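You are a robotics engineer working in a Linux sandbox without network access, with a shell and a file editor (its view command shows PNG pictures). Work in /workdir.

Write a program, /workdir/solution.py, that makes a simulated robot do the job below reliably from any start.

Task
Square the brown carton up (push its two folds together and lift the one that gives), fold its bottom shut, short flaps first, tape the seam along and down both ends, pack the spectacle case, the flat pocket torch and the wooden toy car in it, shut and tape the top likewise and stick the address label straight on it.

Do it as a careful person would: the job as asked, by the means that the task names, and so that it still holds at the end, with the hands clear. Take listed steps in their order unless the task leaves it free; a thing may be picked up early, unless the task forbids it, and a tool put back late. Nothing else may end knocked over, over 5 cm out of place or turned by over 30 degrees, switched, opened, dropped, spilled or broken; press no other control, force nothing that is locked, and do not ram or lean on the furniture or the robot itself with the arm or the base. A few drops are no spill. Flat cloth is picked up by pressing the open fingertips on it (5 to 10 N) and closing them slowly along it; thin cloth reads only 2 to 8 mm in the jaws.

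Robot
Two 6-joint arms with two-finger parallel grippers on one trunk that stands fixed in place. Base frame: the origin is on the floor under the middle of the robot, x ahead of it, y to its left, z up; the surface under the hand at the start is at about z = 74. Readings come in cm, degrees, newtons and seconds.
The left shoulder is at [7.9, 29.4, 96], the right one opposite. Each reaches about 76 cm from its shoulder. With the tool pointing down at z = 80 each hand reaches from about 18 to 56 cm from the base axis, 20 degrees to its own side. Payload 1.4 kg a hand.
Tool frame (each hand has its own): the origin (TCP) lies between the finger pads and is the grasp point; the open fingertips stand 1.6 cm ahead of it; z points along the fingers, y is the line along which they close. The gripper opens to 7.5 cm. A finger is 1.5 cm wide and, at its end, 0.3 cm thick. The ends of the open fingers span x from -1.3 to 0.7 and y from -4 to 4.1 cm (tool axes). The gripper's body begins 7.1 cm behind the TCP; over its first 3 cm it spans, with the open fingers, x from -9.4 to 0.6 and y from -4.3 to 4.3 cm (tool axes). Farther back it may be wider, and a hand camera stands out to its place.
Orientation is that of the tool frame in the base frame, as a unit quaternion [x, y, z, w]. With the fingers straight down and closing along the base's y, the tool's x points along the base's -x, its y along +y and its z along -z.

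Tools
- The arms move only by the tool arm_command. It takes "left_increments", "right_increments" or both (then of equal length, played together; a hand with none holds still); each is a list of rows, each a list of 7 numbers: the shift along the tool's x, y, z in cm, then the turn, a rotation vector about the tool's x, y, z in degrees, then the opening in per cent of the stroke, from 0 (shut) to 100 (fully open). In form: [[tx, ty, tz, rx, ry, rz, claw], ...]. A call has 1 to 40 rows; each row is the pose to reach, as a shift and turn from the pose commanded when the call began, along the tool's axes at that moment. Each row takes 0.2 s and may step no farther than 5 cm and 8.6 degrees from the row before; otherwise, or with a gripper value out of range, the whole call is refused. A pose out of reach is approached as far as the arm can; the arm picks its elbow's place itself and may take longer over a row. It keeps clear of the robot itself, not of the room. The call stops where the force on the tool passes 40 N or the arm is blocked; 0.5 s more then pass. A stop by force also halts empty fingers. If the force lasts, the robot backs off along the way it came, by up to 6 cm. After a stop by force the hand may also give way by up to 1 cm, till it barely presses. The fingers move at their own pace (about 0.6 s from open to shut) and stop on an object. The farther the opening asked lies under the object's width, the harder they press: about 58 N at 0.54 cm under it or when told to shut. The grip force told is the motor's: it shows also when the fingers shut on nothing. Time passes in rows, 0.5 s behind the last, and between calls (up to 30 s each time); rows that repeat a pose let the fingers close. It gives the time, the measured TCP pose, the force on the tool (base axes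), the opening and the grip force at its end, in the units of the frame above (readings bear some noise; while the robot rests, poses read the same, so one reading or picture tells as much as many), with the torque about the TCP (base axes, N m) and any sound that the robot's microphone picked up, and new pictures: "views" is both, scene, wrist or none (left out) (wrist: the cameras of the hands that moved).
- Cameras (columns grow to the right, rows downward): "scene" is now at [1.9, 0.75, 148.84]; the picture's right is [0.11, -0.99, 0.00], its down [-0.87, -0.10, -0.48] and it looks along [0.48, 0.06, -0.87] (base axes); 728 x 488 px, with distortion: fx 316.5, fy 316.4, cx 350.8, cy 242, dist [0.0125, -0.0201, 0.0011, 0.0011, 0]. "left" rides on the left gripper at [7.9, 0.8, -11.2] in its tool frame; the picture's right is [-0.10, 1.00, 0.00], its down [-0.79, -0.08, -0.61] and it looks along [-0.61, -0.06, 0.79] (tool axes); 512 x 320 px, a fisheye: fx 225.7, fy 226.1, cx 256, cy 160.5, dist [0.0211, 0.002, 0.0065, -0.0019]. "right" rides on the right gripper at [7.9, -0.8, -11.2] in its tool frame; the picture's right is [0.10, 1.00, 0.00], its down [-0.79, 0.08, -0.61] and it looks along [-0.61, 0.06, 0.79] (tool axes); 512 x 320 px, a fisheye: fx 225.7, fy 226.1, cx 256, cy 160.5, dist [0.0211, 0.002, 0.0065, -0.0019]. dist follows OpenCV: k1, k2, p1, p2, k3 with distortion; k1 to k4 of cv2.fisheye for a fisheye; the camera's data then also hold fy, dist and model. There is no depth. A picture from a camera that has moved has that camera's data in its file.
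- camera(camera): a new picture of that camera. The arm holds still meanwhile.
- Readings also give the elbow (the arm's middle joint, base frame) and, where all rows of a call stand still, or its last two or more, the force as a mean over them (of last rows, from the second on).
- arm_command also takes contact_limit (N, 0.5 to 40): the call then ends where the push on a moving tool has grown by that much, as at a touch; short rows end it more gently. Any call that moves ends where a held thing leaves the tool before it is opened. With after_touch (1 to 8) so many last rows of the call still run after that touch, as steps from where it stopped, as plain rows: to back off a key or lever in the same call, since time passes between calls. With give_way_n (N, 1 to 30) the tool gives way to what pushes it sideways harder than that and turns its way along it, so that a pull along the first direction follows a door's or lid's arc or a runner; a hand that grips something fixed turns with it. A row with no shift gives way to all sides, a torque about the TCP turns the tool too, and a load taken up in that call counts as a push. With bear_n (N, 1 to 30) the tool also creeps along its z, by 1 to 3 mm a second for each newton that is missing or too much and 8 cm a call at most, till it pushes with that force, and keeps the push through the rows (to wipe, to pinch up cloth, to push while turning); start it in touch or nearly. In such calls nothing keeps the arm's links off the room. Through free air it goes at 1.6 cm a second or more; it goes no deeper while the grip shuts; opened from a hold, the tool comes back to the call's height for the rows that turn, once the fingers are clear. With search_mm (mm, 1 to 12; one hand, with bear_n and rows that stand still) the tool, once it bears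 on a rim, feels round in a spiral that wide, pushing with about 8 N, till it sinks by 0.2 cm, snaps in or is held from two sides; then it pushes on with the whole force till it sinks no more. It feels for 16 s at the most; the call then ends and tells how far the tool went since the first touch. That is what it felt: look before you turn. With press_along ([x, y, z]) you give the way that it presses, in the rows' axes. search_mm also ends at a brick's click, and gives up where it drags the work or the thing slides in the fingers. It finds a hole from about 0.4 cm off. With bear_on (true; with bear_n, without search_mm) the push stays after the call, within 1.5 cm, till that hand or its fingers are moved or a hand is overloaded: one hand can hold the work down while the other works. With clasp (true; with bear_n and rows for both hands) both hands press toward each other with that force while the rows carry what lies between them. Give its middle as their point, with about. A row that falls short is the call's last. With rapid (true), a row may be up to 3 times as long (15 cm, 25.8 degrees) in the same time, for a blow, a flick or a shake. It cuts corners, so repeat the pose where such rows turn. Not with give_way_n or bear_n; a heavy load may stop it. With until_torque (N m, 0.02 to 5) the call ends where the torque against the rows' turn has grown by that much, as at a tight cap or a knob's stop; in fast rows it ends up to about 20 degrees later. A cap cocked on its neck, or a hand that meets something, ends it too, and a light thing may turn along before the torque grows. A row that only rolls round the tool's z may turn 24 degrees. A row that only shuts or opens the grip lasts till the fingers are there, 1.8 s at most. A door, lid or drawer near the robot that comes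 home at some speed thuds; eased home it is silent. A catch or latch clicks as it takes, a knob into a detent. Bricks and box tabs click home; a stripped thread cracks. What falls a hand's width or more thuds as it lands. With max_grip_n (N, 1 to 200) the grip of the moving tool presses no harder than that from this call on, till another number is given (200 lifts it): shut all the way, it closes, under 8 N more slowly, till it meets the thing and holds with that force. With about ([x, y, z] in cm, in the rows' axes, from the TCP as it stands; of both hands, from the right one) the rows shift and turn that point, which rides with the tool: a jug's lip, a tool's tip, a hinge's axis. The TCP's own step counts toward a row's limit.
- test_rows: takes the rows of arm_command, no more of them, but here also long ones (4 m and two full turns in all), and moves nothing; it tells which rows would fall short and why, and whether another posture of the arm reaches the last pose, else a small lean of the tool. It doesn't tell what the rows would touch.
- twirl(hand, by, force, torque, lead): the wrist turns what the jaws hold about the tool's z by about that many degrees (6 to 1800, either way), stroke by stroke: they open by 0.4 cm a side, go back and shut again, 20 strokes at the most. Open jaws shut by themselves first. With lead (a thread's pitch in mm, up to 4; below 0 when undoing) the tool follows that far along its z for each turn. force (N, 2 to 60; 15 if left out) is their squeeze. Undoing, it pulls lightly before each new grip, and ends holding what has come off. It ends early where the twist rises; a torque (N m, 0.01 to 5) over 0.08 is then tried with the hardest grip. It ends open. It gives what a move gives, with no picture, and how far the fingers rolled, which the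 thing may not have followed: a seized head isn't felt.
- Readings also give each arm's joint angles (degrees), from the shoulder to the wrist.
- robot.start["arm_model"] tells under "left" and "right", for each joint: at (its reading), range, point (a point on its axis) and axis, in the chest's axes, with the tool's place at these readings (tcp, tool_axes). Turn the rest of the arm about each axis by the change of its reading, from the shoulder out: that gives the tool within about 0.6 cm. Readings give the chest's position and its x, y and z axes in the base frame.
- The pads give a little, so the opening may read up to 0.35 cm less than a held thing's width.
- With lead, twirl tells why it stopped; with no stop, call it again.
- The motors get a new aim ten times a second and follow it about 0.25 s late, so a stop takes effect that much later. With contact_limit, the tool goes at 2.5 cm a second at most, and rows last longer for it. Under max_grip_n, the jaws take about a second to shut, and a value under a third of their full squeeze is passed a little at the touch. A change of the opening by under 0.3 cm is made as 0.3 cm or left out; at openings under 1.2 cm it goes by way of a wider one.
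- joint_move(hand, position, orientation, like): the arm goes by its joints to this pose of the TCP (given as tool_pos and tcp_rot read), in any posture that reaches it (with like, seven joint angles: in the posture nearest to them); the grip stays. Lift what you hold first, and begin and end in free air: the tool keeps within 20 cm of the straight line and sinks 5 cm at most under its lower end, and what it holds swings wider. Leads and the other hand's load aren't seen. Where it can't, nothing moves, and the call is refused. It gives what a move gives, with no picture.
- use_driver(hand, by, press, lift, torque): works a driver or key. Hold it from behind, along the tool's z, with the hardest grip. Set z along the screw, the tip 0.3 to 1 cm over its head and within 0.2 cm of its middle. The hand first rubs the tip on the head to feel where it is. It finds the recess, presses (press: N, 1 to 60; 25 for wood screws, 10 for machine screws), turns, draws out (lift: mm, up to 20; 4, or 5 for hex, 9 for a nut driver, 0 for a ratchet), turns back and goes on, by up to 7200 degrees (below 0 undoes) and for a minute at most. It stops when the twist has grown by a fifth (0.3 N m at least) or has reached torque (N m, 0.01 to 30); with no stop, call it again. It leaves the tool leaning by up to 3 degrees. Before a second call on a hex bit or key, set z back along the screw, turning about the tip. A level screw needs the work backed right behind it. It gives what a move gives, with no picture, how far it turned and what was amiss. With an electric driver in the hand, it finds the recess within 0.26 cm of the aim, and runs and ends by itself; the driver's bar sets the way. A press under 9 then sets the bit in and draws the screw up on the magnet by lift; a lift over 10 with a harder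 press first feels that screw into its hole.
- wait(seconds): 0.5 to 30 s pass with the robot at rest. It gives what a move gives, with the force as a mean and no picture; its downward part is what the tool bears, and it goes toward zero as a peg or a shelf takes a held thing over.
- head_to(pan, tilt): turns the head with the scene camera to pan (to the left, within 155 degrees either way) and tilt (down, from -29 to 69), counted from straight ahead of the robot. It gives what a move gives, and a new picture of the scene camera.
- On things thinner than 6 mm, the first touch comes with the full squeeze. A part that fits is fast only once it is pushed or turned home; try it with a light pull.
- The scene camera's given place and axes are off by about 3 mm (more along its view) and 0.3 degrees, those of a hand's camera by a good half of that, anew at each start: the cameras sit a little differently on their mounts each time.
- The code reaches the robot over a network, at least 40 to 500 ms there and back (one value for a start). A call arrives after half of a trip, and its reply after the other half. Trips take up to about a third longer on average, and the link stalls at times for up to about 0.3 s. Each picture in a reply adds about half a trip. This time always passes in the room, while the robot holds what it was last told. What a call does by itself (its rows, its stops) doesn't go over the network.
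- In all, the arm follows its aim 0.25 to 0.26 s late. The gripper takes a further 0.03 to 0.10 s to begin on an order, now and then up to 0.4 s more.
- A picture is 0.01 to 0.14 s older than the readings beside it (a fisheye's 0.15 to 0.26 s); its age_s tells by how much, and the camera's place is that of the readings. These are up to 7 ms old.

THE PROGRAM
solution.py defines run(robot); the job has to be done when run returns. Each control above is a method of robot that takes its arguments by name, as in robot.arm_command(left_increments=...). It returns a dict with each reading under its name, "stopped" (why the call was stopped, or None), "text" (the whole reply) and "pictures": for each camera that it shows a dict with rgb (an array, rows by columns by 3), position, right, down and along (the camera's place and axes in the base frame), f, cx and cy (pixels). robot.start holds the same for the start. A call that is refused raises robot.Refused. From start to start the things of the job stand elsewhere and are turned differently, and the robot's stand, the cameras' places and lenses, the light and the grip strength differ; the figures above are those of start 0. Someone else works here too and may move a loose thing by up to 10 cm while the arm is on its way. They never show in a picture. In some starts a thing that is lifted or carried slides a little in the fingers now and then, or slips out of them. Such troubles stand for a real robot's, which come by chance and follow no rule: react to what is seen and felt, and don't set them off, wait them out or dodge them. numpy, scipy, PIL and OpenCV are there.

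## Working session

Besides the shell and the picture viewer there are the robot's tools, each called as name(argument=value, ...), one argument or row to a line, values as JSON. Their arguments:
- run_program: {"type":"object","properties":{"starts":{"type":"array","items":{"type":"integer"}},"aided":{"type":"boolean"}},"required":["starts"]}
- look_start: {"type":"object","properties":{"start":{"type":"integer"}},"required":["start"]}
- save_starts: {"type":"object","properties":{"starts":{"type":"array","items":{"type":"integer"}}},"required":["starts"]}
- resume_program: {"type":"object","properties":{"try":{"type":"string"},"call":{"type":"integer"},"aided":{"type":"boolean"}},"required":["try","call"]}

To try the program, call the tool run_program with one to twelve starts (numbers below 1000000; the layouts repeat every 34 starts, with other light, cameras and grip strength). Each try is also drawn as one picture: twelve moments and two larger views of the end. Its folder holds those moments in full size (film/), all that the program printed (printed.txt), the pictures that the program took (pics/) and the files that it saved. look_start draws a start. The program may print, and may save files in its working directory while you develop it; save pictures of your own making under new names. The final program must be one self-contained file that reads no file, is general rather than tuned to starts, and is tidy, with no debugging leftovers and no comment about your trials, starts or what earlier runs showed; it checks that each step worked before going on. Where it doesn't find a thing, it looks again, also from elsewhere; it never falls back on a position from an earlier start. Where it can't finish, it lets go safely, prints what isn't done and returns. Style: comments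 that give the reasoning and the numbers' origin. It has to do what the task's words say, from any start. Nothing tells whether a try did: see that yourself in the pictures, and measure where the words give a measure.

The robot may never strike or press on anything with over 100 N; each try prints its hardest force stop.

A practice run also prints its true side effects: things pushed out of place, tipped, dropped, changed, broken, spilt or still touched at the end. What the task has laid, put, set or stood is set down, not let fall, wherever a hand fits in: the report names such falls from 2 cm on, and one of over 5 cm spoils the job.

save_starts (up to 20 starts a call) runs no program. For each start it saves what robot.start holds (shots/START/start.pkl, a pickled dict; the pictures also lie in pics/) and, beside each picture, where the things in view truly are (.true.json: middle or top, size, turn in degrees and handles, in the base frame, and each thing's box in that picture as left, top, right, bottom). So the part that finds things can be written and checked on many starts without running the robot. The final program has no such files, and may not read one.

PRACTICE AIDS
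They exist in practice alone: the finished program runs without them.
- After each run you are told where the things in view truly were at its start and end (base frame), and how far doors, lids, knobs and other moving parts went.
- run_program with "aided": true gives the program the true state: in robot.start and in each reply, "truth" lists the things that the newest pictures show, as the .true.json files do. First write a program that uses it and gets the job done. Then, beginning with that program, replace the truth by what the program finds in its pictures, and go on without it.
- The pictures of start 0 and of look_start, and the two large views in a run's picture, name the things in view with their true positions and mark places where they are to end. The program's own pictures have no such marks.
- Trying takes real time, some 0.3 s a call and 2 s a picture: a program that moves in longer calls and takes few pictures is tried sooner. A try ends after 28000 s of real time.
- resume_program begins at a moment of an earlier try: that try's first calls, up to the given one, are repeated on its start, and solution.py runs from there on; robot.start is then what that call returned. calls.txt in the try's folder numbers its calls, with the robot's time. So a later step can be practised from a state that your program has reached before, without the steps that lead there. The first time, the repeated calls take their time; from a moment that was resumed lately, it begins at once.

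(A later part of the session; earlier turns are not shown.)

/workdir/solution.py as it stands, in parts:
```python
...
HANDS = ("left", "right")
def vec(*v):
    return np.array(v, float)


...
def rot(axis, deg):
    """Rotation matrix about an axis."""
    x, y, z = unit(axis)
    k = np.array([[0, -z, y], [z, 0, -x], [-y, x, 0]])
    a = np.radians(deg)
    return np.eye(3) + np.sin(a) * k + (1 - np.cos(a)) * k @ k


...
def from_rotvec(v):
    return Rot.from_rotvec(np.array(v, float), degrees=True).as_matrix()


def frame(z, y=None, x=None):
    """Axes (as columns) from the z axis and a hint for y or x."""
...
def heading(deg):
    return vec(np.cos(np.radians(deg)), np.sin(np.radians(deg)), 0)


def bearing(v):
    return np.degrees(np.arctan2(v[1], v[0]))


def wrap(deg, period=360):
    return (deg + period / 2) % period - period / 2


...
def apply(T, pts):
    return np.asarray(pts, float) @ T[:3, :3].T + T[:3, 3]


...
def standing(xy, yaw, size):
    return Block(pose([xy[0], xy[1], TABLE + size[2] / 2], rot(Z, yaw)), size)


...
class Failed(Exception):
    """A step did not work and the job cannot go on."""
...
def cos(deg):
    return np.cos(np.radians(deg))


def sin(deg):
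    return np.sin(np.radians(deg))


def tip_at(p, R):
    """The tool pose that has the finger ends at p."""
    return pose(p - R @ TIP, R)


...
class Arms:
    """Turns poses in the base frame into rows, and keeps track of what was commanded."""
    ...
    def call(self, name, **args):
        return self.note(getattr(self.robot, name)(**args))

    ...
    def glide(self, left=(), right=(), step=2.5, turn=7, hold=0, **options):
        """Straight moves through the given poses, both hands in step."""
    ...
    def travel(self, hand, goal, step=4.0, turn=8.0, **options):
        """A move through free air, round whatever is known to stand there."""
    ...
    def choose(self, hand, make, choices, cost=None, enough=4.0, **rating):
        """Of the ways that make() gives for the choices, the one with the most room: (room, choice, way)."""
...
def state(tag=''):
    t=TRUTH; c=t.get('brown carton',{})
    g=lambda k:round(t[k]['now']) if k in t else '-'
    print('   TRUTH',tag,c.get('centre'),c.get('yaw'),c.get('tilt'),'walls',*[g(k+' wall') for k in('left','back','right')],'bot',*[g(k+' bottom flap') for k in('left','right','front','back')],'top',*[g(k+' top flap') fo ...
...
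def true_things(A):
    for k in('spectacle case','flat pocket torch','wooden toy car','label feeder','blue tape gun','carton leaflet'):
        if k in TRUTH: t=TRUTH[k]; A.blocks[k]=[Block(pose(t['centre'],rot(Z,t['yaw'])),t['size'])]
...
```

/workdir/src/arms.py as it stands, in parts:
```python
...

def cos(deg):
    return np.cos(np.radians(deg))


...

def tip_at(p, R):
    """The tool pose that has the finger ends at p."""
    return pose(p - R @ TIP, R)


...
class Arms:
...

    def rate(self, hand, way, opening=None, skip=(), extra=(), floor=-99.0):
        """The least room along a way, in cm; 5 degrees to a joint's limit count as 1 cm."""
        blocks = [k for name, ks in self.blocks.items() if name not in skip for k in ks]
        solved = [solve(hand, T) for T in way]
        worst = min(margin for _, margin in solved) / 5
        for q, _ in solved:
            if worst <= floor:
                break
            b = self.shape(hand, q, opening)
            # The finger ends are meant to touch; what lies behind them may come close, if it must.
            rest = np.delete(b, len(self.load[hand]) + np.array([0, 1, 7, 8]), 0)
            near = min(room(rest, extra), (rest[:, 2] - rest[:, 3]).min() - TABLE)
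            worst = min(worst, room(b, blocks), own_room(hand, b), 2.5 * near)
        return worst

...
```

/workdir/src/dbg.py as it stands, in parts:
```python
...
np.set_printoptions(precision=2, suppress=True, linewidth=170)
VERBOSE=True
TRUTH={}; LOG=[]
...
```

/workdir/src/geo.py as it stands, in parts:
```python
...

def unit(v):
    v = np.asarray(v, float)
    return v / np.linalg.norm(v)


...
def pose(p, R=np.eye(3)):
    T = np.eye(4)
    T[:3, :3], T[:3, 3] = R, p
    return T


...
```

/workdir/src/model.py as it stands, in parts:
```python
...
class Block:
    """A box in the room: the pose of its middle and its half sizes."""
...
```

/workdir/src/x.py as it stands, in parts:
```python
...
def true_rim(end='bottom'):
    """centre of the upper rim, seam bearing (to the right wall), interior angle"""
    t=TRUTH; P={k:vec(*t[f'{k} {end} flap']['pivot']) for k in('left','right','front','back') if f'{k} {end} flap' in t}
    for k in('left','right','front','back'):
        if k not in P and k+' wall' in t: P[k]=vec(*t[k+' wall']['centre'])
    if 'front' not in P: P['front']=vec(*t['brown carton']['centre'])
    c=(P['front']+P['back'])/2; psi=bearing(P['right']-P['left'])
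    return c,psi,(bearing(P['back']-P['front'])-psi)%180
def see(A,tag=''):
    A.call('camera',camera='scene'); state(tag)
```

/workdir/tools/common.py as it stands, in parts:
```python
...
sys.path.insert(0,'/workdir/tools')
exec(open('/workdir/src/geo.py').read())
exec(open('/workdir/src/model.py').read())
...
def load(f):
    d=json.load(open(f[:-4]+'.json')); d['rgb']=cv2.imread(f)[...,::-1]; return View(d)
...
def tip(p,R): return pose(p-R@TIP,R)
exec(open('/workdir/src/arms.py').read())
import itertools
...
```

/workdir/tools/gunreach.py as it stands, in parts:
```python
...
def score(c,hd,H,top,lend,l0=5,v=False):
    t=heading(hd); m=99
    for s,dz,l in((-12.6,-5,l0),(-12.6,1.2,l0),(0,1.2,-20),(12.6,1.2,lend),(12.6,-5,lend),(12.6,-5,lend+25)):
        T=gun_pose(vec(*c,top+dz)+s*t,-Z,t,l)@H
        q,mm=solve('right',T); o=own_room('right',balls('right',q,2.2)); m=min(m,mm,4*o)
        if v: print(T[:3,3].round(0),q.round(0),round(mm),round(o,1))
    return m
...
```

```bash
cd /workdir; ./show 150 40
```

```text
   TRUTH  [41.1, -1.1, 87.1] -127.0 90 walls 65 115 65 bot 0 -1 0 -13 top - 0 2 0
[44.95 -8.3  92.2 ] -127.33319573818584 65.4676017200128
left (np.float64(-6.353815771180957), (30, -1))
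right (np.float64(-0.3438500729697466), (30, -1))
  !! margin left -13.2 [-30.  57. -76.  83. -15.  28.]
#2 t111 l [ 50.6   2.1 101.9] e [-1.2  1.5 -0.3] 3 F [-2.  4.  6.] w 2.98  left hand out of reach, approached as far as the arm can: row 10 (row 10: t
  !! margin right -0.2 [ 29.  17. -15.  88. -30.  91.]
#3 t115 r [ 38.7 -16.9 102.2] e [0.5 0.3 0. ] 2 F [-0.  0. -1.] w 2.98  
  !! margin left -2.3 [-30.  61. -76.  79. -15.  28.]
#4 t116 l [52.  -0.2 98. ] e [ 0.2 -0.8 -0. ] 2 F [-0.  0.  5.] w 2.98  
#4 t116 r [ 38.  -17.6  98.3] e [-0.2 -0.4  0.3] 1 F [1. 0. 1.] w 2.98  
   TRUTH  [40.9, -3.4, 87.1] -142.0 90 walls 84 96 84 bot -3 -3 53 -13 top -1 0 3 -
  !! margin left -2.3 [-30.  61. -76.  79. -15.  28.]
#5 t118 l [51.7 -0.6 97.9] e [ 0.  -1.1 -0.1] 5 F [ 3. -1.  4.] w 0.31  
#5 t118 r [ 37.  -17.4  98.2] e [-1.1 -0.3  0.2] 5 F [-1.  4.  5.] w 0.28  
  !! margin left -6.0 [-36.  61. -76.  82.  19. -38.]
#6 t121 l [49.6  2.9 97.4] e [-2.1  2.3 -0.7] 17 F [-5.  7.  9.] w 0.34  left hand out of reach, approached as far as the arm can: row 14 (row 14: the
#6 t121 r [ 42.8 -16.1 100.6] e [4.7 1.1 2.7] 21 F [ 9. -4.  5.] w 0.4  left hand out of reach, approached as far as the arm can: row 14 (row 14: the 
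   TRUTH over [41.1, -4.4, 87.3] -123.0 83 walls 106 75 105 bot 16 -15 52 -13 top -1 -1 11 -
  !! margin left -6.0 [-36.  61. -76.  82.  19. -38.]
#7 t122 l [49.5  3.  97.3] e [-2.2  2.4 -0.7] 32 F [-4.  8. 10.] w 0.34  left hand out of reach, approached as far as the arm can: row 2 (row 2: the a
#7 t122 r [ 42.9 -16.  100.7] e [4.7 1.2 2.7] 31 F [10. -4.  3.] w 0.4  left hand out of reach, approached as far as the arm can: row 2 (row 2: the ar
   TRUTH 90 [41.0, -4.4, 87.3] -123.0 83 walls 106 74 106 bot 16 -15 52 -13 top -1 -1 12 -
  !! margin left -21.1 [ -53.   62.  -76.  109.   30. -100.]
#8 t128 l [45.1 -5.6 98. ] e [ 6.   1.5 -0. ] 18 F [-16.  21.  -2.] w 0.31  left hand out of reach, approached as far as the arm can: row 25 (row 25: 
#8 t128 r [ 60.8 -19.2 102. ] e [5.9 3.7 4. ] 21 F [ 16. -23.  10.] w 0.93  left hand out of reach, approached as far as the arm can: row 25 (row 25: 
   TRUTH moved [48.4, -17.4, 88.2] -61.0 85 walls 90 90 90 bot 0 3 49 -13 top -2 -1 1 -
  !! margin left -21.1 [ -53.   62.  -76.  109.   30. -100.]
#9 t129 l [43.7 -6.6 97.7] e [ 4.6  0.5 -0.3] 23 F [-16.  13.  -3.] w 4.77  left hand out of reach, approached as far as the arm can: row 1 (row 1: jo
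#9 t129 r [ 60.4 -18.2 101.4] e [5.5 4.7 3.5] 27 F [ 16. -15.   5.] w 5.15  left hand out of reach, approached as far as the arm can: row 1 (row 1: jo
   TRUTH open [49.5, -21.0, 88.5] -50.0 87 walls 107 73 107 bot -1 -15 49 -13 top -1 -1 3 -
  !! margin left -30.3 [ -53.   58.  -76.  113.   30. -100.]
#10 t130 l [43.2 -6.5 97.7] e [ 4.1  0.6 -4.5] 23 F [-13.  10.  -4.] w 4.8  left hand out of reach, approached as far as the arm can: row 1 (row 1: jo
#10 t130 r [ 60.  -17.7 102.3] e [5.1 5.2 0.1] 26 F [ 13. -13.   5.] w 5.15  left hand out of reach, approached as far as the arm can: row 1 (row 1: j
   TRUTH free [49.6, -21.1, 88.9] -49.0 87 walls 107 73 107 bot 0 -15 49 -13 top -1 -1 3 -
   TRUTH 10s [49.7, -21.0, 88.9] -48.0 87 walls 107 73 107 bot 0 -13 46 -13 top -1 -1 2 -
(array([ 53.1, -13.5,  93.9]), np.float64(-47.95457982405968), np.float64(106.39276798241033))
```

View /workdir/runs/020_start0/film.png

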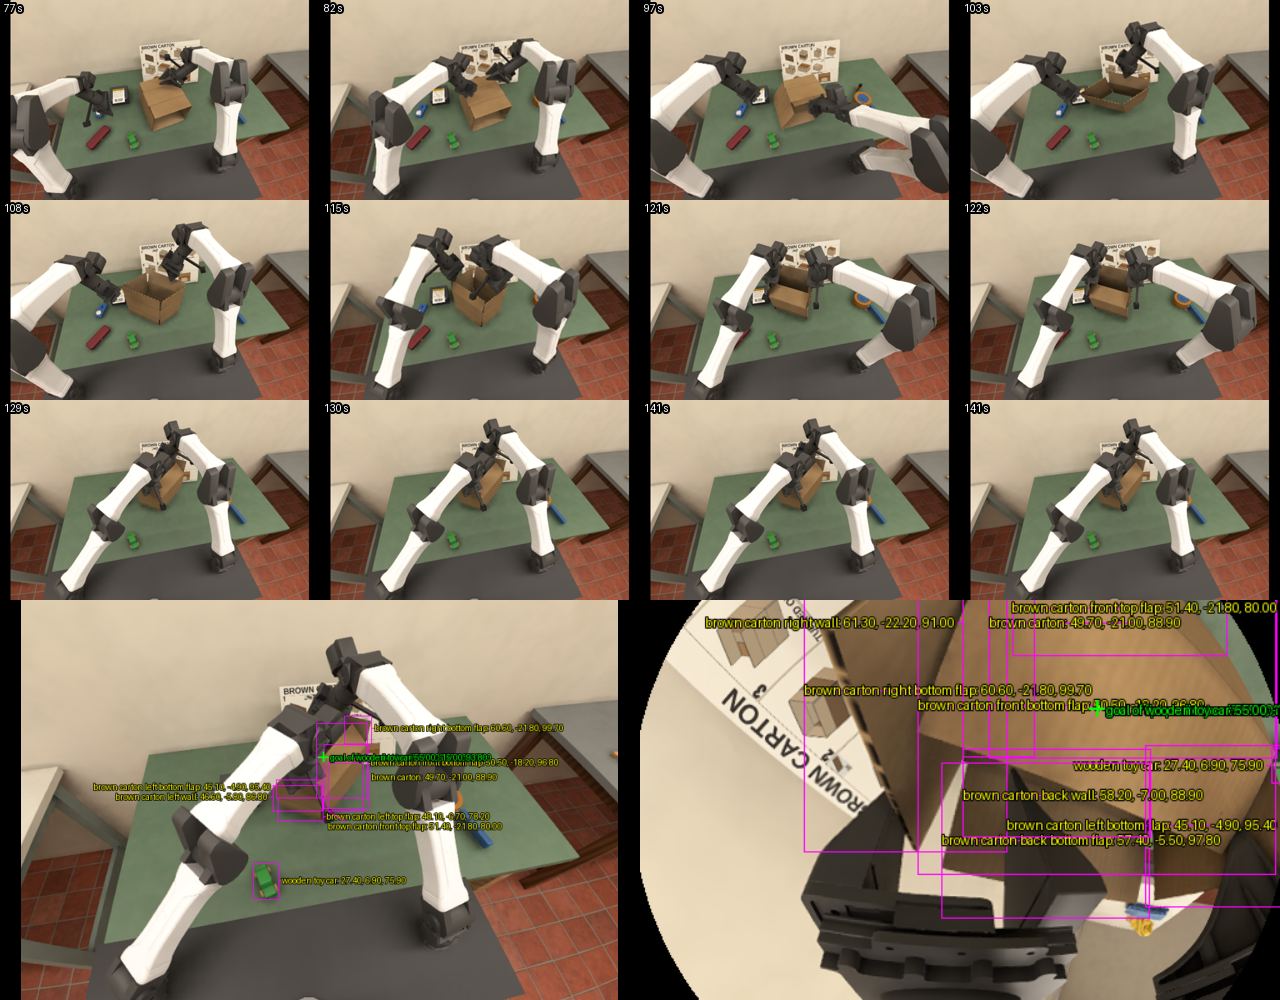

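```bash
cd /workdir; python3 - <<'E'
import pickle
for r in ('016','018','019'):
    L=pickle.load(open(f'runs/{r}_start0/log.pkl','rb')); print(r)
    for l in L:
        T={t['name'].replace('brown carton ',''):t for t in l.get('truth') or []}
        w=T.get('left wall') or T.get('right wall')
        if w: print('  ',l.get('t'),w['now'],T.get('brown carton',{}).get('tilt'),T.get('brown carton',{}).get('centre'),T.get('back bottom flap',{}).get('now'),l.get('right_tool_pos'),l.get('left_tool_pos'))
E
```

```text
016
   36.1 41.4 0 [36.5, -12.3, 74.2] 0.0 [36.82, -28.61, 95.22] [36.7, -0.58, 76.7]
   None 41.4 0 [36.5, -12.3, 74.2] 0.0 None None
   37.6 41.1 0 [36.5, -12.3, 74.2] 0.0 [37.65, -38.77, 94.95] [36.72, -0.6, 76.71]
   39.2 40.9 0 [36.5, -12.4, 74.2] 0.0 [33.55, -38.46, 88.43] [36.73, -0.62, 76.72]
   42.5 83.2 1 [37.6, -10.1, 74.3] 0.0 [36.38, -24.0, 92.54] [36.35, 1.3, 76.21]
   44.8 82.7 0 [37.6, -10.1, 74.2] 0.1 [36.36, -23.97, 92.53] [38.01, 15.23, 90.61]
   47.6 135.0 0 [37.8, -14.4, 74.2] 0.1 [36.18, -12.65, 88.59] [38.04, 15.29, 90.6]
   50.2 122.1 0 [38.0, -19.2, 74.2] 0.1 [34.25, -23.63, 89.64] [38.05, 15.28, 90.62]
   54.5 135.0 0 [41.0, -13.4, 74.2] 0.1 [37.71, -14.34, 87.67] [38.07, 15.28, 90.61]
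   56.2 135.0 0 [41.0, -13.0, 74.2] 0.1 [37.69, -13.76, 87.74] [38.07, 15.28, 90.61]
   60.8 89.3 0 [40.3, -15.8, 74.2] 0.1 [38.29, -36.45, 96.18] [38.08, 15.28, 90.61]
018
   60.8 89.3 0 [40.3, -15.8, 74.2] 0.1 [38.28, -36.45, 96.2] [38.08, 15.27, 90.62]
   None 89.3 0 [40.3, -15.8, 74.2] 0.1 None None
   63.8 89.3 0 [40.3, -15.8, 74.2] 0.1 [28.5, -22.14, 94.7] [38.08, 15.27, 90.63]
   65.6 90.2 0 [42.4, -14.4, 74.2] -0.2 [30.85, -17.35, 94.31] [38.08, 15.27, 90.63]
   67.4 85.4 0 [45.9, -13.4, 74.2] -0.6 [30.89, -17.35, 94.42] [38.08, 15.27, 90.63]
   69.3 85.4 0 [45.9, -13.4, 74.2] -0.6 [34.85, -16.59, 99.6] [38.08, 15.27, 90.63]
   71.3 85.4 0 [45.9, -13.4, 74.2] -0.6 [42.04, -12.94, 103.55] [38.08, 15.27, 90.63]
   72.7 85.4 0 [45.9, -13.4, 74.2] -0.6 [46.51, -13.29, 103.34] [38.09, 15.27, 90.63]
   74.1 85.4 0 [45.9, -13.4, 74.2] -0.6 [48.82, -13.44, 100.89] [38.09, 15.27, 90.63]
   75.3 85.4 0 [45.9, -13.4, 74.2] -0.6 [49.77, -13.48, 98.51] [38.08, 15.27, 90.63]
   76.8 85.4 0 [45.9, -13.4, 74.2] -0.6 [49.77, -13.54, 98.3] [38.09, 15.27, 90.63]
   77.7 85.4 0 [45.9, -13.4, 74.2] -0.6 [49.29, -17.05, 101.63] [38.08, 15.26, 90.63]
019
   77.7 85.4 0 [45.9, -13.4, 74.2] -0.6 [49.32, -17.03, 101.62] [38.08, 15.26, 90.63]
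   None 85.4 0 [45.9, -13.4, 74.2] -0.6 None None
   82.3 85.4 0 [45.9, -13.4, 74.2] -0.6 [49.34, -17.07, 101.66] [44.59, -4.29, 96.34]
   84.1 83.5 0 [45.9, -13.4, 74.2] -0.6 [49.34, -17.06, 101.67] [44.61, -4.53, 92.37]
   91.0 83.2 0 [45.9, -13.4, 74.2] -0.6 [34.03, -19.21, 92.67] [44.63, -4.56, 92.36]
   93.2 82.3 0 [47.4, -12.4, 74.2] 1.6 [36.89, -16.16, 94.31] [45.03, -4.19, 92.3]
   94.8 57.1 3 [47.4, -8.1, 74.4] -37.1 [37.83, -16.02, 95.72] [44.33, -3.73, 91.81]
   97.2 56.9 3 [47.4, -8.1, 74.4] -37.2 [37.83, -16.03, 95.71] [41.66, 11.36, 100.57]
   99.0 56.9 20 [44.6, -7.7, 78.2] -36.8 [41.45, -15.04, 101.06] [41.66, 11.36, 100.56]
   100.8 49.2 45 [41.7, -5.3, 83.3] -29.5 [43.59, -13.7, 104.51] [41.65, 11.37, 100.56]
   102.8 48.2 69 [43.2, -3.0, 86.2] -22.3 [47.76, -14.8, 103.97] [41.65, 11.37, 100.56]
   104.2 46.0 84 [43.9, -1.7, 87.0] -10.3 [49.73, -15.41, 101.57] [41.64, 11.37, 100.56]
   105.5 45.2 90 [43.8, -1.5, 87.1] -3.6 [50.07, -15.61, 100.2] [41.64, 11.37, 100.56]
   106.9 64.7 90 [41.1, -1.1, 87.1] -13.4 [49.52, -16.28, 98.52] [41.64, 11.37, 100.56]
   107.8 64.7 90 [41.1, -1.1, 87.1] -13.4 [48.36, -18.73, 102.47] [41.63, 11.37, 100.56]
```

```bash
cd /workdir; cat > tools/dry.py <<'E'
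# dry run of solution.py against a frozen state: ./py tools/dry.py RUN [log index]   (or shots number: s12)
import sys,pickle,glob,os,copy,numpy as np
from scipy.spatial.transform import Rotation as Rot
a=sys.argv[1]
if a[0]=='s': st=pickle.load(open(f'/workdir/shots/{a[1:]}/start.pkl','rb')); import json; truth=json.load(open(f'/workdir/shots/{a[1:]}/pics/000_scene.true.json'))
else:
    L=pickle.load(open(glob.glob(f'/workdir/runs/{a}*/log.pkl')[0],'rb')); L=L[:int(sys.argv[2])+1] if len(sys.argv)>2 else L
    st=[l for l in L if 'left_tool_pos' in l][-1]; T={}
    for l in L:
        for t in l.get('truth') or []: T[t['name']]=t
    truth=list(T.values())
class R:
    class Refused(Exception): pass
    def __init__(s): s.s={k:v for k,v in st.items() if k!='pictures'}; s.s['truth']=truth; s.s['text']=''; s.s['stopped']=None; s.start=copy.deepcopy(s.s)
    def arm_command(s,**k):
        for h in('left','right'):
            rows=k.get(h+'_increments')
            if rows:
                Q=Rot.from_quat(s.s[h+'_tcp_rot']); r=rows[-1]
                s.s[h+'_tool_pos']=list(np.array(s.s[h+'_tool_pos'])+Q.apply(r[:3])); s.s[h+'_tcp_rot']=list((Q*Rot.from_rotvec(r[3:6],degrees=True)).as_quat()); s.s[h+'_grip_width']=r[6]*.075; n=len(rows)
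        s.s['t']+=n*.2+.7; return copy.deepcopy(s.s)
    def __getattr__(s,n): return lambda **k:copy.deepcopy(s.s)
os.chdir('/tmp'); g={}; exec(open('/workdir/solution.py').read(),g); g['VERBOSE']=False; g['state']=lambda *a:0; g['finish']=lambda:0; g['DRY']=True; g['run'](R())
E
cat >> src/x.py <<'E'
DRY=False
def need(r,tag,least=0):
    print('  plan',tag,round(float(r[0]),1),r[1])
    if r[0]<least and not DRY: raise Failed(tag)
    return r
def pointing(p,pitch,az,roll):
    """finger ends at p, tool pointing at bearing az and down by pitch; roll 0: camera below, jaws level"""
    z=heading(az)*cos(pitch)-Z*sin(pitch)
    return tip_at(p,frame(z,y=heading(az+90))@rot(Z,roll))
def both(A,W,**k): return A.glide(left=W['left'],right=W['right'],**k)
E
cat src/x.py - > src/e12.py <<'E'
def main(robot):
    A=Arms(robot); A.opening={'left':4.5,'right':4.5}
    see(A); true_things(A); c,psi,al=true_rim(); c[2]=86.5
    A.blocks['box']=[standing(c,psi,(24,18,26))]
    dg=bearing(11*heading(psi)+8*heading(psi+al))
    def at(h,c,dg,al,pitch,dev,roll,back=0):
        s=1 if h=='right' else -1
        half=np.sqrt(22.7**2+16.7**2+2*22.7*16.7*cos(al))/2
        p=c+s*heading(dg)*(half-2.25/np.tan(np.radians(al/2))+back)
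        return pointing(p,pitch,dg+(180 if s>0 else 0)+dev,roll)
    goal=vec(42,-9,86.5); d2=-70
    plan=[(c,dg,al,6),(c,dg,al,0),(c,dg,80,0),((c+goal)/2,(dg+d2)/2,90,0),(goal,d2,100,0),(goal,d2,120,0),(goal,d2,90,4)]
    W={}
    for h in HANDS:
        W[h]=need(A.choose(h,lambda *k:[at(h,*p[:3],*k,p[3]) for p in plan],[(20,35,50,65),range(-30,31,15),(0,-30,30,180)],cost=lambda p,d,r:abs(d)*.03+abs(wrap(r,180))*.01,skip=['box']),h)[1]
    def go(*ps,**k): both(A,{h:[at(h,*p[:3],*W[h],p[3]) for p in ps] for h in HANDS},**k)
    for h in HANDS: A.travel(h,at(h,*plan[0][:3],*W[h],6))
    go(plan[1],plan[2],step=1,views='scene'); state(80)
    go(*plan[3:5],step=1,turn=4,views='scene'); state(100)
    for a in (100,120,132):
        go((goal,d2,a,0),step=1,hold=3,views='scene'); state(('push',a))
        go(plan[6],step=1,hold=3,views='scene'); state('free')
        A.call('wait',seconds=8); see(A,'8s')
        if true_rim()[2]>87: break
    print(true_rim())
E
./build e12; ./py tools/dry.py 019
```

```text
  plan left 4.0 (35, 0, 0)
  plan right 3.5 (65, -15, 0)
#2 t110 l [48.7 12.  87.2] e [0. 0. 0.] 0 F [ 2. -1.  0.] w 4.5  
#3 t112 r [ 41.1 -28.   87.8] e [ 0. -0.  0.] 0 F [-1. -0. -1.] w 4.5  
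#4 t114 l [47.5  5.5 87.2] e [-0.  0.  0.] 0 F [ 2. -1.  0.] w 4.5  
#4 t114 r [ 42.3 -21.5  87.8] e [0. 0. 0.] 0 F [-1. -0. -1.] w 4.5  
#5 t117 l [37.7  2.7 87.2] e [-0.  0.  0.] 0 F [ 2. -1.  0.] w 4.5  
#5 t117 r [ 45.8 -20.3  87.8] e [0. 0. 0.] 0 F [-1. -0. -1.] w 4.5  
#6 t119 l [37.7  2.7 87.2] e [-0.  0.  0.] 0 F [ 2. -1.  0.] w 4.5  
#6 t119 r [ 45.8 -20.3  87.8] e [0. 0. 0.] 0 F [-1. -0. -1.] w 4.5  
#7 t121 l [36.1  7.3 87.2] e [-0.  0.  0.] 0 F [ 2. -1.  0.] w 4.5  
#7 t121 r [ 47.5 -24.8  87.8] e [0. 0. 0.] 0 F [-1. -0. -1.] w 4.5  
#10 t124 l [38.5  0.7 87.2] e [-0.  0.  0.] 0 F [ 2. -1.  0.] w 4.5  
#10 t124 r [ 45.1 -18.3  87.8] e [0. 0. 0.] 0 F [-1. -0. -1.] w 4.5  
#11 t127 l [36.1  7.3 87.2] e [-0.  0.  0.] 0 F [ 2. -1.  0.] w 4.5  
#11 t127 r [ 47.5 -24.8  87.8] e [0. 0. 0.] 0 F [-1. -0. -1.] w 4.5  
#14 t130 l [38.9 -0.6 87.2] e [-0.  0.  0.] 0 F [ 2. -1.  0.] w 4.5  
#14 t130 r [ 44.6 -17.   87.8] e [0. 0. 0.] 0 F [-1. -0. -1.] w 4.5  
#15 t133 l [36.1  7.3 87.2] e [-0.  0.  0.] 0 F [ 2. -1.  0.] w 4.5  
#15 t133 r [ 47.5 -24.8  87.8] e [0. 0. 0.] 0 F [-1. -0. -1.] w 4.5  
(array([44.95, -8.3 , 92.2 ]), np.float64(-127.33319573818584), np.float64(65.4676017200128))
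```

```bash
cd /workdir; sed -i "s/notes=\[l for l in r\['text'\].split('\\\\n') if not any/notes=[l for l in r['text'].split('\\\\n') if l and not any/" src/dbg.py; grep -c "if l and not" src/dbg.py; sed -i 's/^VERBOSE=True/VERBOSE=False/' src/dbg.py; ./build e12
```

```text
1
```

resume_program(
  try="019_start0",
  call=59,
  aided=true,
)

```text
start 0: the program ran to its end; ended at 130 s after 9 calls; force stops 0; side effects: lost carton is still touched; lost carton left is still touched; picture: runs/021_start0/film.png
truly, at the start (base frame, cm): brown carton middle [37.0, -12.0, 74.2], turned -90.0 degrees; spectacle case middle [32.8, 26.2, 75.7], turned -44.0 degrees; brown carton inside top [32.5, -12.0, 82.3], turned -90.0 degrees; flat pocket torch middle [51.1, 25.9, 75.5], turned 157.0 degrees; wooden toy car middle [27.4, 6.9, 75.9], turned -165.0 degrees; address label middle [56.5, 13.0, 81.5], turned -90.0 degrees; brown carton left bottom flap middle [28.3, -9.0, 74.8], turned to 0.0 degrees (shut 90.0, open 0.0); brown carton front bottom flap middle [27.9, -12.0, 74.2], turned to 0.0 degrees (shut 90.0, open 0.0); brown carton left wall middle [37.0, -9.0, 74.8], turned to 2.0 degrees (shut 90.0, open 0.0); brown carton back bottom flap middle [27.9, -28.0, 75.1], turned to 0.0 degrees (shut 90.0, open 0.0); label feeder middle [59.1, 13.0, 77.7], turned -90.0 degrees; brown carton left top flap middle [45.7, -9.0, 74.8], turned to 0.0 degrees (shut 90.0, open 0.0); brown carton back wall middle [37.0, -28.0, 75.1], turned to 178.0 degrees (shut 90.0, open 0.0); brown carton front top flap middle [46.1, -12.0, 74.2], turned to 0.0 degrees (shut 90.0, open 0.0); brown carton back top flap middle [46.1, -28.0, 75.1], turned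 to 0.0 degrees (shut 90.0, open 0.0)
truly, at the end (base frame, cm): brown carton middle [33.8, -3.3, 91.2], turned -125.0 degrees; spectacle case middle [32.8, 26.2, 75.7], turned -44.0 degrees; flat pocket torch middle [51.1, 25.9, 75.5], turned 157.0 degrees; wooden toy car middle [27.4, 6.9, 75.9], turned -165.0 degrees; address label middle [56.5, 13.0, 81.5], turned -90.0 degrees; brown carton front top flap middle [31.5, -1.7, 82.4], turned to 1.4 degrees (shut 90.0, open 0.0); brown carton left top flap middle [45.6, 5.6, 80.5], turned to -0.7 degrees (shut 90.0, open 0.0); brown carton left wall middle [47.8, 4.0, 88.8], turned to 111.6 degrees (shut 90.0, open 0.0); brown carton right wall middle [35.0, -14.2, 88.8], turned to 111.6 degrees (shut 90.0, open 0.0); brown carton right bottom flap middle [37.2, -15.7, 97.1], turned to 1.4 degrees (shut 90.0, open 0.0); brown carton left bottom flap middle [50.0, 2.4, 97.1], turned to 0.0 degrees (shut 90.0, open 0.0); brown carton front bottom flap middle [36.1, -5.0, 99.8], turned to 0.3 degrees (shut 90.0, open 0.0); brown carton back bottom flap middle [52.2, -9.2, 94.6], turned to -16.6 degrees (shut 90.0, open 0.0); brown carton back top flap middle [46.6, -5.2, 77.8], turned to 2.2 degrees (shut 90.0, open 0.0); brown carton back wall middle [49.0, -6.9, 86.5], turned to 68.4 degrees (shut 90.0, open 0.0); brown carton right top flap middle [32.7, -12.7, 80.5], turned to 0.1 degrees (shut 90.0, open 0.0)
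truly, parts that move: brown carton left bottom flap turns from 90 (shut) to 0 (open) degrees: 0 at the start, 0 to 0 on the way, 0 at the end; brown carton front bottom flap turns from 90 (shut) to 0 (open) degrees: 0 at the start, 0 to 0.3 on the way, 0.3 at the end; brown carton left wall turns from 90 (shut) to 0 (open) degrees: 2 at the start, 2 to 135 on the way, 111.6 at the end; brown carton back bottom flap turns from 90 (shut) to 0 (open) degrees: 0 at the start, -17.4 to 0 on the way, -16.6 at the end; brown carton left top flap turns from 90 (shut) to 0 (open) degrees: 0 at the start, -3.9 to 0 on the way, -0.7 at the end; brown carton back wall turns from 90 (shut) to 0 (open) degrees: 178 at the start, 45 to 178 on the way, 68.4 at the end; brown carton front top flap turns from 90 (shut) to 0 (open) degrees: 0 at the start, 0 to 1.5 on the way, 1.4 at the end; brown carton back top flap turns from 90 (shut) to 0 (open) degrees: 0 at the start, 0 to 8.2 on the way, 2.2 at the end
```

```bash
cd /workdir; ./show 150 40; ./py tools/mont.py view/m.png runs/021_start0/pics/*scene.png -c 4 -s 0.8 --crop 180,60,600,380 2>&1 | tail -3; sed -n 1,30p tools/mont.py
```

```text
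   TRUTH  [41.1, -1.1, 87.1] -127.0 90 walls 65 115 65 bot 0 -1 0 -13 top - 0 2 0
  plan left 4.0 (35, 0, 0)
  plan right 3.5 (65, -15, 0)
   TRUTH 80 [37.1, -2.3, 90.5] -152.0 114 walls 135 45 135 bot 0 0 - -16 top -1 - 1 4
   TRUTH 100 [35.1, -4.4, 90.1] -138.0 111 walls 135 45 135 bot - 1 0 -8 top -4 0 1 8
   TRUTH ('push', 100) [35.1, -4.4, 90.1] -138.0 111 walls 135 45 135 bot - 1 0 -8 top -4 0 1 8
   TRUTH free [33.8, -3.4, 91.2] -126.0 108 walls 112 68 112 bot 0 1 0 -17 top -1 - 1 2
   TRUTH 8s [33.8, -3.3, 91.2] -125.0 108 walls 112 68 112 bot 0 1 0 -17 top -1 - 1 2
(array([42.65, -6.  , 93.65]), np.float64(-125.1806993612421), np.float64(111.9401794460549))
usage: mont.py [-h] [-c C] [-s S] [--crop CROP CROP CROP CROP]
               out files [files ...]
mont.py: error: argument --crop: expected 4 arguments
import sys,cv2,numpy as np
def mont(files,out,cols=3,scale=1.0,crop=None,labels=None):
    ims=[]
    for i,f in enumerate(files):
        im=cv2.imread(f) if isinstance(f,str) else f
        if crop: im=im[crop[1]:crop[3],crop[0]:crop[2]]
        im=cv2.resize(im,None,fx=scale,fy=scale,interpolation=cv2.INTER_AREA if scale<1 else cv2.INTER_CUBIC)
        lab=labels[i] if labels else (f[-22:] if isinstance(f,str) else str(i))
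        im=im.copy()
        cv2.putText(im,lab,(3,12),0,0.4,(0,0,0),3);cv2.putText(im,lab,(3,12),0,0.4,(0,255,255),1)
        ims.append(im)
    h=max(i.shape[0] for i in ims);w=max(i.shape[1] for i in ims)
    rows=(len(ims)+cols-1)//cols
    M=np.zeros((rows*h,cols*w,3),np.uint8)
    for i,im in enumerate(ims):
        M[(i//cols)*h:(i//cols)*h+im.shape[0],(i%cols)*w:(i%cols)*w+im.shape[1]]=im
    cv2.imwrite(out,M)
if __name__=='__main__':
    import argparse
    p=argparse.ArgumentParser();p.add_argument('out');p.add_argument('files',nargs='+');p.add_argument('-c',type=int,default=3);p.add_argument('-s',type=float,default=1);p.add_argument('--crop',type=int,nargs=4)
    a=p.parse_args();mont(a.files,a.out,a.c,a.s,a.crop)
```

```bash
cd /workdir; ./py tools/mont.py view/m.png runs/021_start0/pics/*scene.png -c 3 -s 1 --crop 180 60 600 380
```

```text
(no output)
```

View /workdir/view/m.png

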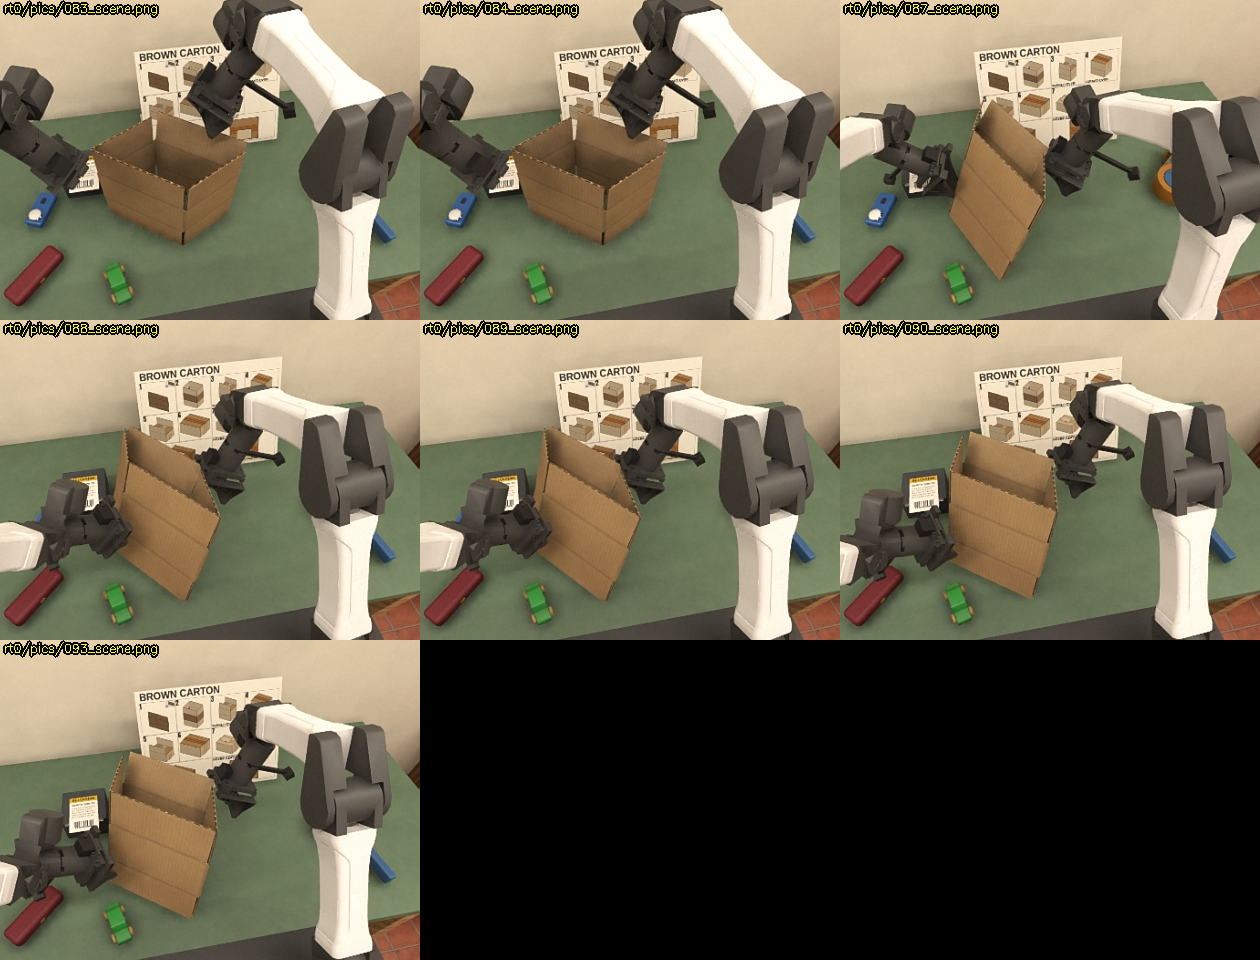

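```bash
cd /workdir; cat >> src/model.py <<'E'


# The carton's inner sizes, the length of its flaps and the card's thickness. The creases of the
# short flaps lie one card lower than those of the long ones, which are to lie on top.
LENGTH, WIDTH, HEIGHT, FLAP, CARD = 22.0, 16.0, 10.1, 8.0, 0.35


class Carton:
    """The carton: x runs along the seam and z toward the end that is worked on.

    Its sides are counted round z from +x on, so that 0 and 2 are the short ones. The flaps' angles
    are 0 when open and 90 when shut; None stands for an end that is taped or of no interest.
    """

    def __init__(self, T, shear=90, upper=(0, 0, 0, 0), lower=(0, 0, 0, 0)):
        self.T, self.shear, self.upper, self.lower = T, shear, upper, lower
        self.middle, self.seam, self.axis = T[:3, 3], T[:3, 0], T[:3, 2]
        self.across = rot(self.axis, shear) @ self.seam

    def but(self, **changes):
        return Carton(**{**dict(T=self.T, shear=self.shear, upper=self.upper, lower=self.lower), **changes})

    def side(self, k):
        """Middle of a wall's inner face, the way along it, the way out of it, and its length."""
        sign = 1 if k < 2 else -1
        if k % 2:
            p, along, length = self.across * WIDTH / 2, -self.seam, LENGTH
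        else:
            p, along, length = self.seam * LENGTH / 2, self.across, WIDTH
        return self.middle + sign * p, sign * along, sign * np.cross(along, self.axis), length

    def flap(self, k, angle, end=1):
        """Middle of a flap's crease, the way from there to its edge, and the way out of its outer face."""
        p, _, out, _ = self.side(k)
        up = end * self.axis
        crease = p + up * (HEIGHT / 2 - (0 if k % 2 else 0.4))
        return crease, up * cos(angle) - out * sin(angle), out * cos(angle) + up * sin(angle)

    def on_flap(self, k, angle, reach, along=0.0, above=0.0):
        """A point on or above the outer face of an upper flap."""
        crease, edge, face = self.flap(k, angle)
        return crease + reach * edge + along * self.side(k)[1] + (CARD + above) * face

    def blocks(self):
        found = []
        for k in range(4):
            p, along, out, length = self.side(k)
            found.append(Block(pose(p + out * CARD / 2, frame(out, x=along)), (length, HEIGHT, CARD)))
            for end, angles in ((1, self.upper), (-1, self.lower)):
                if angles is not None:
                    crease, edge, face = self.flap(k, angles[k], end)
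                    middle = crease + edge * FLAP / 2 + face * CARD / 2
                    found.append(Block(pose(middle, frame(face, x=along)), (length, FLAP, CARD)))
        return found
E
python3 - <<'E'
import re
s=open('/workdir/src/arms.py').read()
a=s.index('def cos(deg)'); b=s.index('def tip_at')
cs=s[a:b]; s=s[:a]+s[b:]
g=open('/workdir/src/geo.py').read()
g=g.replace('def unit(v):',cs+'def unit(v):'); open('/workdir/src/geo.py','w').write(g)
s=s.replace('''    def rate(self, hand, way, opening=None, skip=(), extra=(), floor=-99.0):
        """The least room along a way, in cm; 5 degrees to a joint's limit count as 1 cm."""''','''    def rate(self, hand, way, opening=None, skip=(), work=None, floor=-99.0):
        """The least room along a way, in cm; 5 degrees to a joint's limit count as 1 cm.

        work lists, for each pose, the blocks that the finger ends work on there.
        """''')
s=s.replace("for q, _ in solved:\n            if worst <= floor","for (q, _), extra in zip(solved, work or [()] * len(way)):\n            if worst <= floor")
open('/workdir/src/arms.py','w').write(s)
E
cat > src/x.py <<'E'
DRY=False
def need(r,tag,least=0):
    print('  plan',tag,round(float(r[0]),1),r[1])
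    if r[0]<least and not DRY: raise Failed(tag)
    return r
def pointing(p,pitch,az,roll):
    """finger ends at p, tool pointing at bearing az and down by pitch; roll 0: camera below, jaws level"""
    z=heading(az)*cos(pitch)-Z*sin(pitch)
    return tip_at(p,frame(z,y=heading(az+90))@rot(Z,roll))
def both(A,W,**k): return A.glide(left=W['left'],right=W['right'],**k)
def see(A,tag=''):
    A.call('camera',camera='scene'); state(tag)
def true_carton():
    """standing carton; side 0 = right wall, z up"""
    t=TRUTH; C=t['brown carton']; x=heading(C['yaw']); f=vec(*C['centre'])
    al=[t[k]['now'] for k in('left wall','right wall') if k in t][0]
    down=t['front bottom flap']['pivot'][2]>f[2] if 'front bottom flap' in t else t['back bottom flap']['pivot'][2]>f[2]
    sh=al if down else 180-al; s=1 if down else -1
    c=f+s*(.17*np.cross(Z,x)+8*rot(Z,sh)@x)
    e='bottom' if down else 'top'
    names=('right','back','left','front') if down else ('right','front','left','back')
    up=tuple(t.get(f'{k} {e} flap',{}).get('now',0) for k in names)
    return Carton(pose(c,frame(Z,x=x)),sh,up,(0,0,0,0) if down else None)
def put(A,K): A.blocks['box']=K.blocks()
E
cat src/x.py - > src/e12.py <<'E'
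def main(robot):
    A=Arms(robot); A.opening={'left':4.5,'right':4.5}
    see(A); true_things(A); K=true_carton(); put(A,K); print(K.middle,K.shear,K.upper)
    c,al=K.middle,K.shear; dg=bearing(11*K.seam+8*K.across)
    def box(c,dg,al): return Carton(pose(c,rot(Z,dg-bearing(11*X+8*heading(al)))),al)
    def at(h,c,dg,al,pitch,dev,roll,back=0):
        s=1 if h=='right' else -1
        half=np.sqrt(22.7**2+16.7**2+2*22.7*16.7*cos(al))/2
        p=c+s*heading(dg)*(half-2.25/np.tan(np.radians(al/2))+back)-1.5*Z
        return pointing(p,pitch,dg+(180 if s>0 else 0)+dev,roll)
    goal=vec(43,-6,c[2]); d2=-90
    plan=[(c,dg,al,6),(c,dg,al,0),(c,dg,80,0),((c+goal)/2,(dg+d2)/2,90,0),(goal,d2,100,0),(goal,d2,120,0),(goal,d2,90,4)]
    W={}
    for h in HANDS:
        W[h]=need(A.choose(h,lambda *k:[at(h,*p[:3],*k,p[3]) for p in plan],[(0,15,30,45),range(-30,31,15),(0,-30,30)],cost=lambda p,d,r:abs(d)*.03+abs(wrap(r,180))*.01,skip=['box'],work=[box(*p[:3]).blocks() for p in plan]),h)[1]
    def go(*ps,**k): both(A,{h:[at(h,*p[:3],*W[h],p[3]) for p in ps] for h in HANDS},**k)
    for h in HANDS: A.travel(h,at(h,*plan[0][:3],*W[h],6))
    go(plan[1],plan[2],step=1,views='scene'); state(80)
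    go(*plan[3:5],step=1,turn=4,views='scene'); state(100)
    for a in (100,110,120,132):
        go((goal,d2,a,0),step=1,hold=3,views='scene'); state(('push',a))
        go(plan[6],step=1,hold=3,views='scene'); state('free')
        A.call('wait',seconds=8); see(A,'8s')
        if true_carton().shear>87: break
E
./build e12; ./py tools/dry.py 019
```

```text
[44.95 -8.29 87.1 ] 64.7 (-0.7, -13.4, -0.0, 0.3)
  plan left 0.8 (15, 0, 0)
  plan right 0.7 (15, -15, 0)
```

resume_program(
  try="019_start0",
  call=59,
  aided=true,
)

```text
start 0: the program ran to its end; ended at 131 s after 9 calls; force stops 0; side effects: none; picture: runs/022_start0/film.png
truly, at the start (base frame, cm): brown carton middle [37.0, -12.0, 74.2], turned -90.0 degrees; spectacle case middle [32.8, 26.2, 75.7], turned -44.0 degrees; brown carton inside top [32.5, -12.0, 82.3], turned -90.0 degrees; flat pocket torch middle [51.1, 25.9, 75.5], turned 157.0 degrees; wooden toy car middle [27.4, 6.9, 75.9], turned -165.0 degrees; address label middle [56.5, 13.0, 81.5], turned -90.0 degrees; brown carton left bottom flap middle [28.3, -9.0, 74.8], turned to 0.0 degrees (shut 90.0, open 0.0); brown carton front bottom flap middle [27.9, -12.0, 74.2], turned to 0.0 degrees (shut 90.0, open 0.0); brown carton left wall middle [37.0, -9.0, 74.8], turned to 2.0 degrees (shut 90.0, open 0.0); brown carton back bottom flap middle [27.9, -28.0, 75.1], turned to 0.0 degrees (shut 90.0, open 0.0); label feeder middle [59.1, 13.0, 77.7], turned -90.0 degrees; brown carton left top flap middle [45.7, -9.0, 74.8], turned to 0.0 degrees (shut 90.0, open 0.0); brown carton back wall middle [37.0, -28.0, 75.1], turned to 178.0 degrees (shut 90.0, open 0.0); brown carton front top flap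 middle [46.1, -12.0, 74.2], turned to 0.0 degrees (shut 90.0, open 0.0); brown carton back top flap middle [46.1, -28.0, 75.1], turned to 0.0 degrees (shut 90.0, open 0.0)
truly, at the end (base frame, cm): brown carton middle [35.9, -2.3, 87.1], turned -124.0 degrees; spectacle case middle [32.8, 26.2, 75.7], turned -44.0 degrees; brown carton inside top [42.7, -6.8, 91.6], turned -124.0 degrees; flat pocket torch middle [51.1, 25.9, 75.5], turned 157.0 degrees; wooden toy car middle [27.4, 6.9, 75.9], turned -165.0 degrees; address label middle [56.5, 13.0, 81.5], turned -90.0 degrees; brown carton left wall middle [49.4, 3.4, 87.1], turned to 97.9 degrees (shut 90.0, open 0.0); brown carton right wall middle [37.1, -15.2, 87.1], turned to 97.9 degrees (shut 90.0, open 0.0); brown carton left top flap middle [49.5, 3.5, 78.4], turned to -1.2 degrees (shut 90.0, open 0.0); brown carton right top flap middle [37.1, -15.2, 78.4], turned to 0.0 degrees (shut 90.0, open 0.0); brown carton right bottom flap middle [37.1, -15.2, 95.9], turned to -0.7 degrees (shut 90.0, open 0.0); brown carton left bottom flap middle [49.4, 3.4, 95.9], turned to -0.0 degrees (shut 90.0, open 0.0); brown carton back wall middle [50.6, -9.4, 87.1], turned to 82.1 degrees (shut 90.0, open 0.0); brown carton front top flap middle [36.0, -2.4, 78.0], turned to 1.4 degrees (shut 90.0, open 0.0); brown carton back top flap middle [50.6, -9.4, 78.0], turned to 0.4 degrees (shut 90.0, open 0.0); label feeder middle [59.1, 13.0, 77.7], turned -90.0 degrees
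truly, parts that move: brown carton left bottom flap turns from 90 (shut) to 0 (open) degrees: 0 at the start, 0 to 0 on the way, -0 at the end; brown carton front bottom flap turns from 90 (shut) to 0 (open) degrees: 0 at the start, 0 to 0.3 on the way, 0.3 at the end; brown carton left wall turns from 90 (shut) to 0 (open) degrees: 2 at the start, 2 to 109.7 on the way, 97.9 at the end; brown carton back bottom flap turns from 90 (shut) to 0 (open) degrees: 0 at the start, -13.4 to 0 on the way, -13.4 at the end; brown carton left top flap turns from 90 (shut) to 0 (open) degrees: 0 at the start, -1.2 to 0 on the way, -1.2 at the end; brown carton back wall turns from 90 (shut) to 0 (open) degrees: 178 at the start, 70.3 to 178 on the way, 82.1 at the end; brown carton front top flap turns from 90 (shut) to 0 (open) degrees: 0 at the start, 0 to 1.5 on the way, 1.4 at the end; brown carton back top flap turns from 90 (shut) to 0 (open) degrees: 0 at the start, 0 to 0.4 on the way, 0.4 at the end
```

```bash
cd /workdir; ./show 150 40
```

```text
   TRUTH  [41.1, -1.1, 87.1] -127.0 90 walls 65 115 65 bot 0 -1 0 -13 top - 0 2 0
[44.95 -8.29 87.1 ] 64.7 (-0.7, -13.4, -0.0, 0.3)
  plan left 0.9 (15, 0, 0)
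  plan right 0.7 (15, -15, 0)
   TRUTH 80 [38.8, -2.8, 87.1] -133.0 90 walls 95 85 95 bot 0 -1 - - top -1 0 1 0
   TRUTH 100 [35.7, -3.4, 87.1] -128.0 90 walls 110 70 110 bot 0 -1 0 - top -1 0 1 0
   TRUTH ('push', 100) [35.7, -3.4, 87.1] -128.0 90 walls 110 70 110 bot 0 -1 0 - top -1 0 1 0
   TRUTH free [35.9, -2.3, 87.1] -124.0 90 walls 98 82 98 bot 0 -1 - - top -1 0 1 0
   TRUTH 8s [35.9, -2.3, 87.1] -124.0 90 walls 98 82 98 bot 0 -1 - - top -1 0 1 0
Traceback (most recent call last):
  File "solution.py", line 584, in run
    try: main(robot)
         ~~~~^^^^^^^
  File "solution.py", line 634, in main
    if true_carton().shear>87: break
       ~~~~~~~~~~~^^
  File "solution.py", line 603, in true_carton
    down=t['front bottom flap']['pivot'][2]>f[2] if 'front bottom flap' in t else t['back bottom flap']['pivot'][2]>f[2]
                                                                                  ~^^^^^^^^^^^^^^^^^^^^
KeyError: 'back bottom flap'
```

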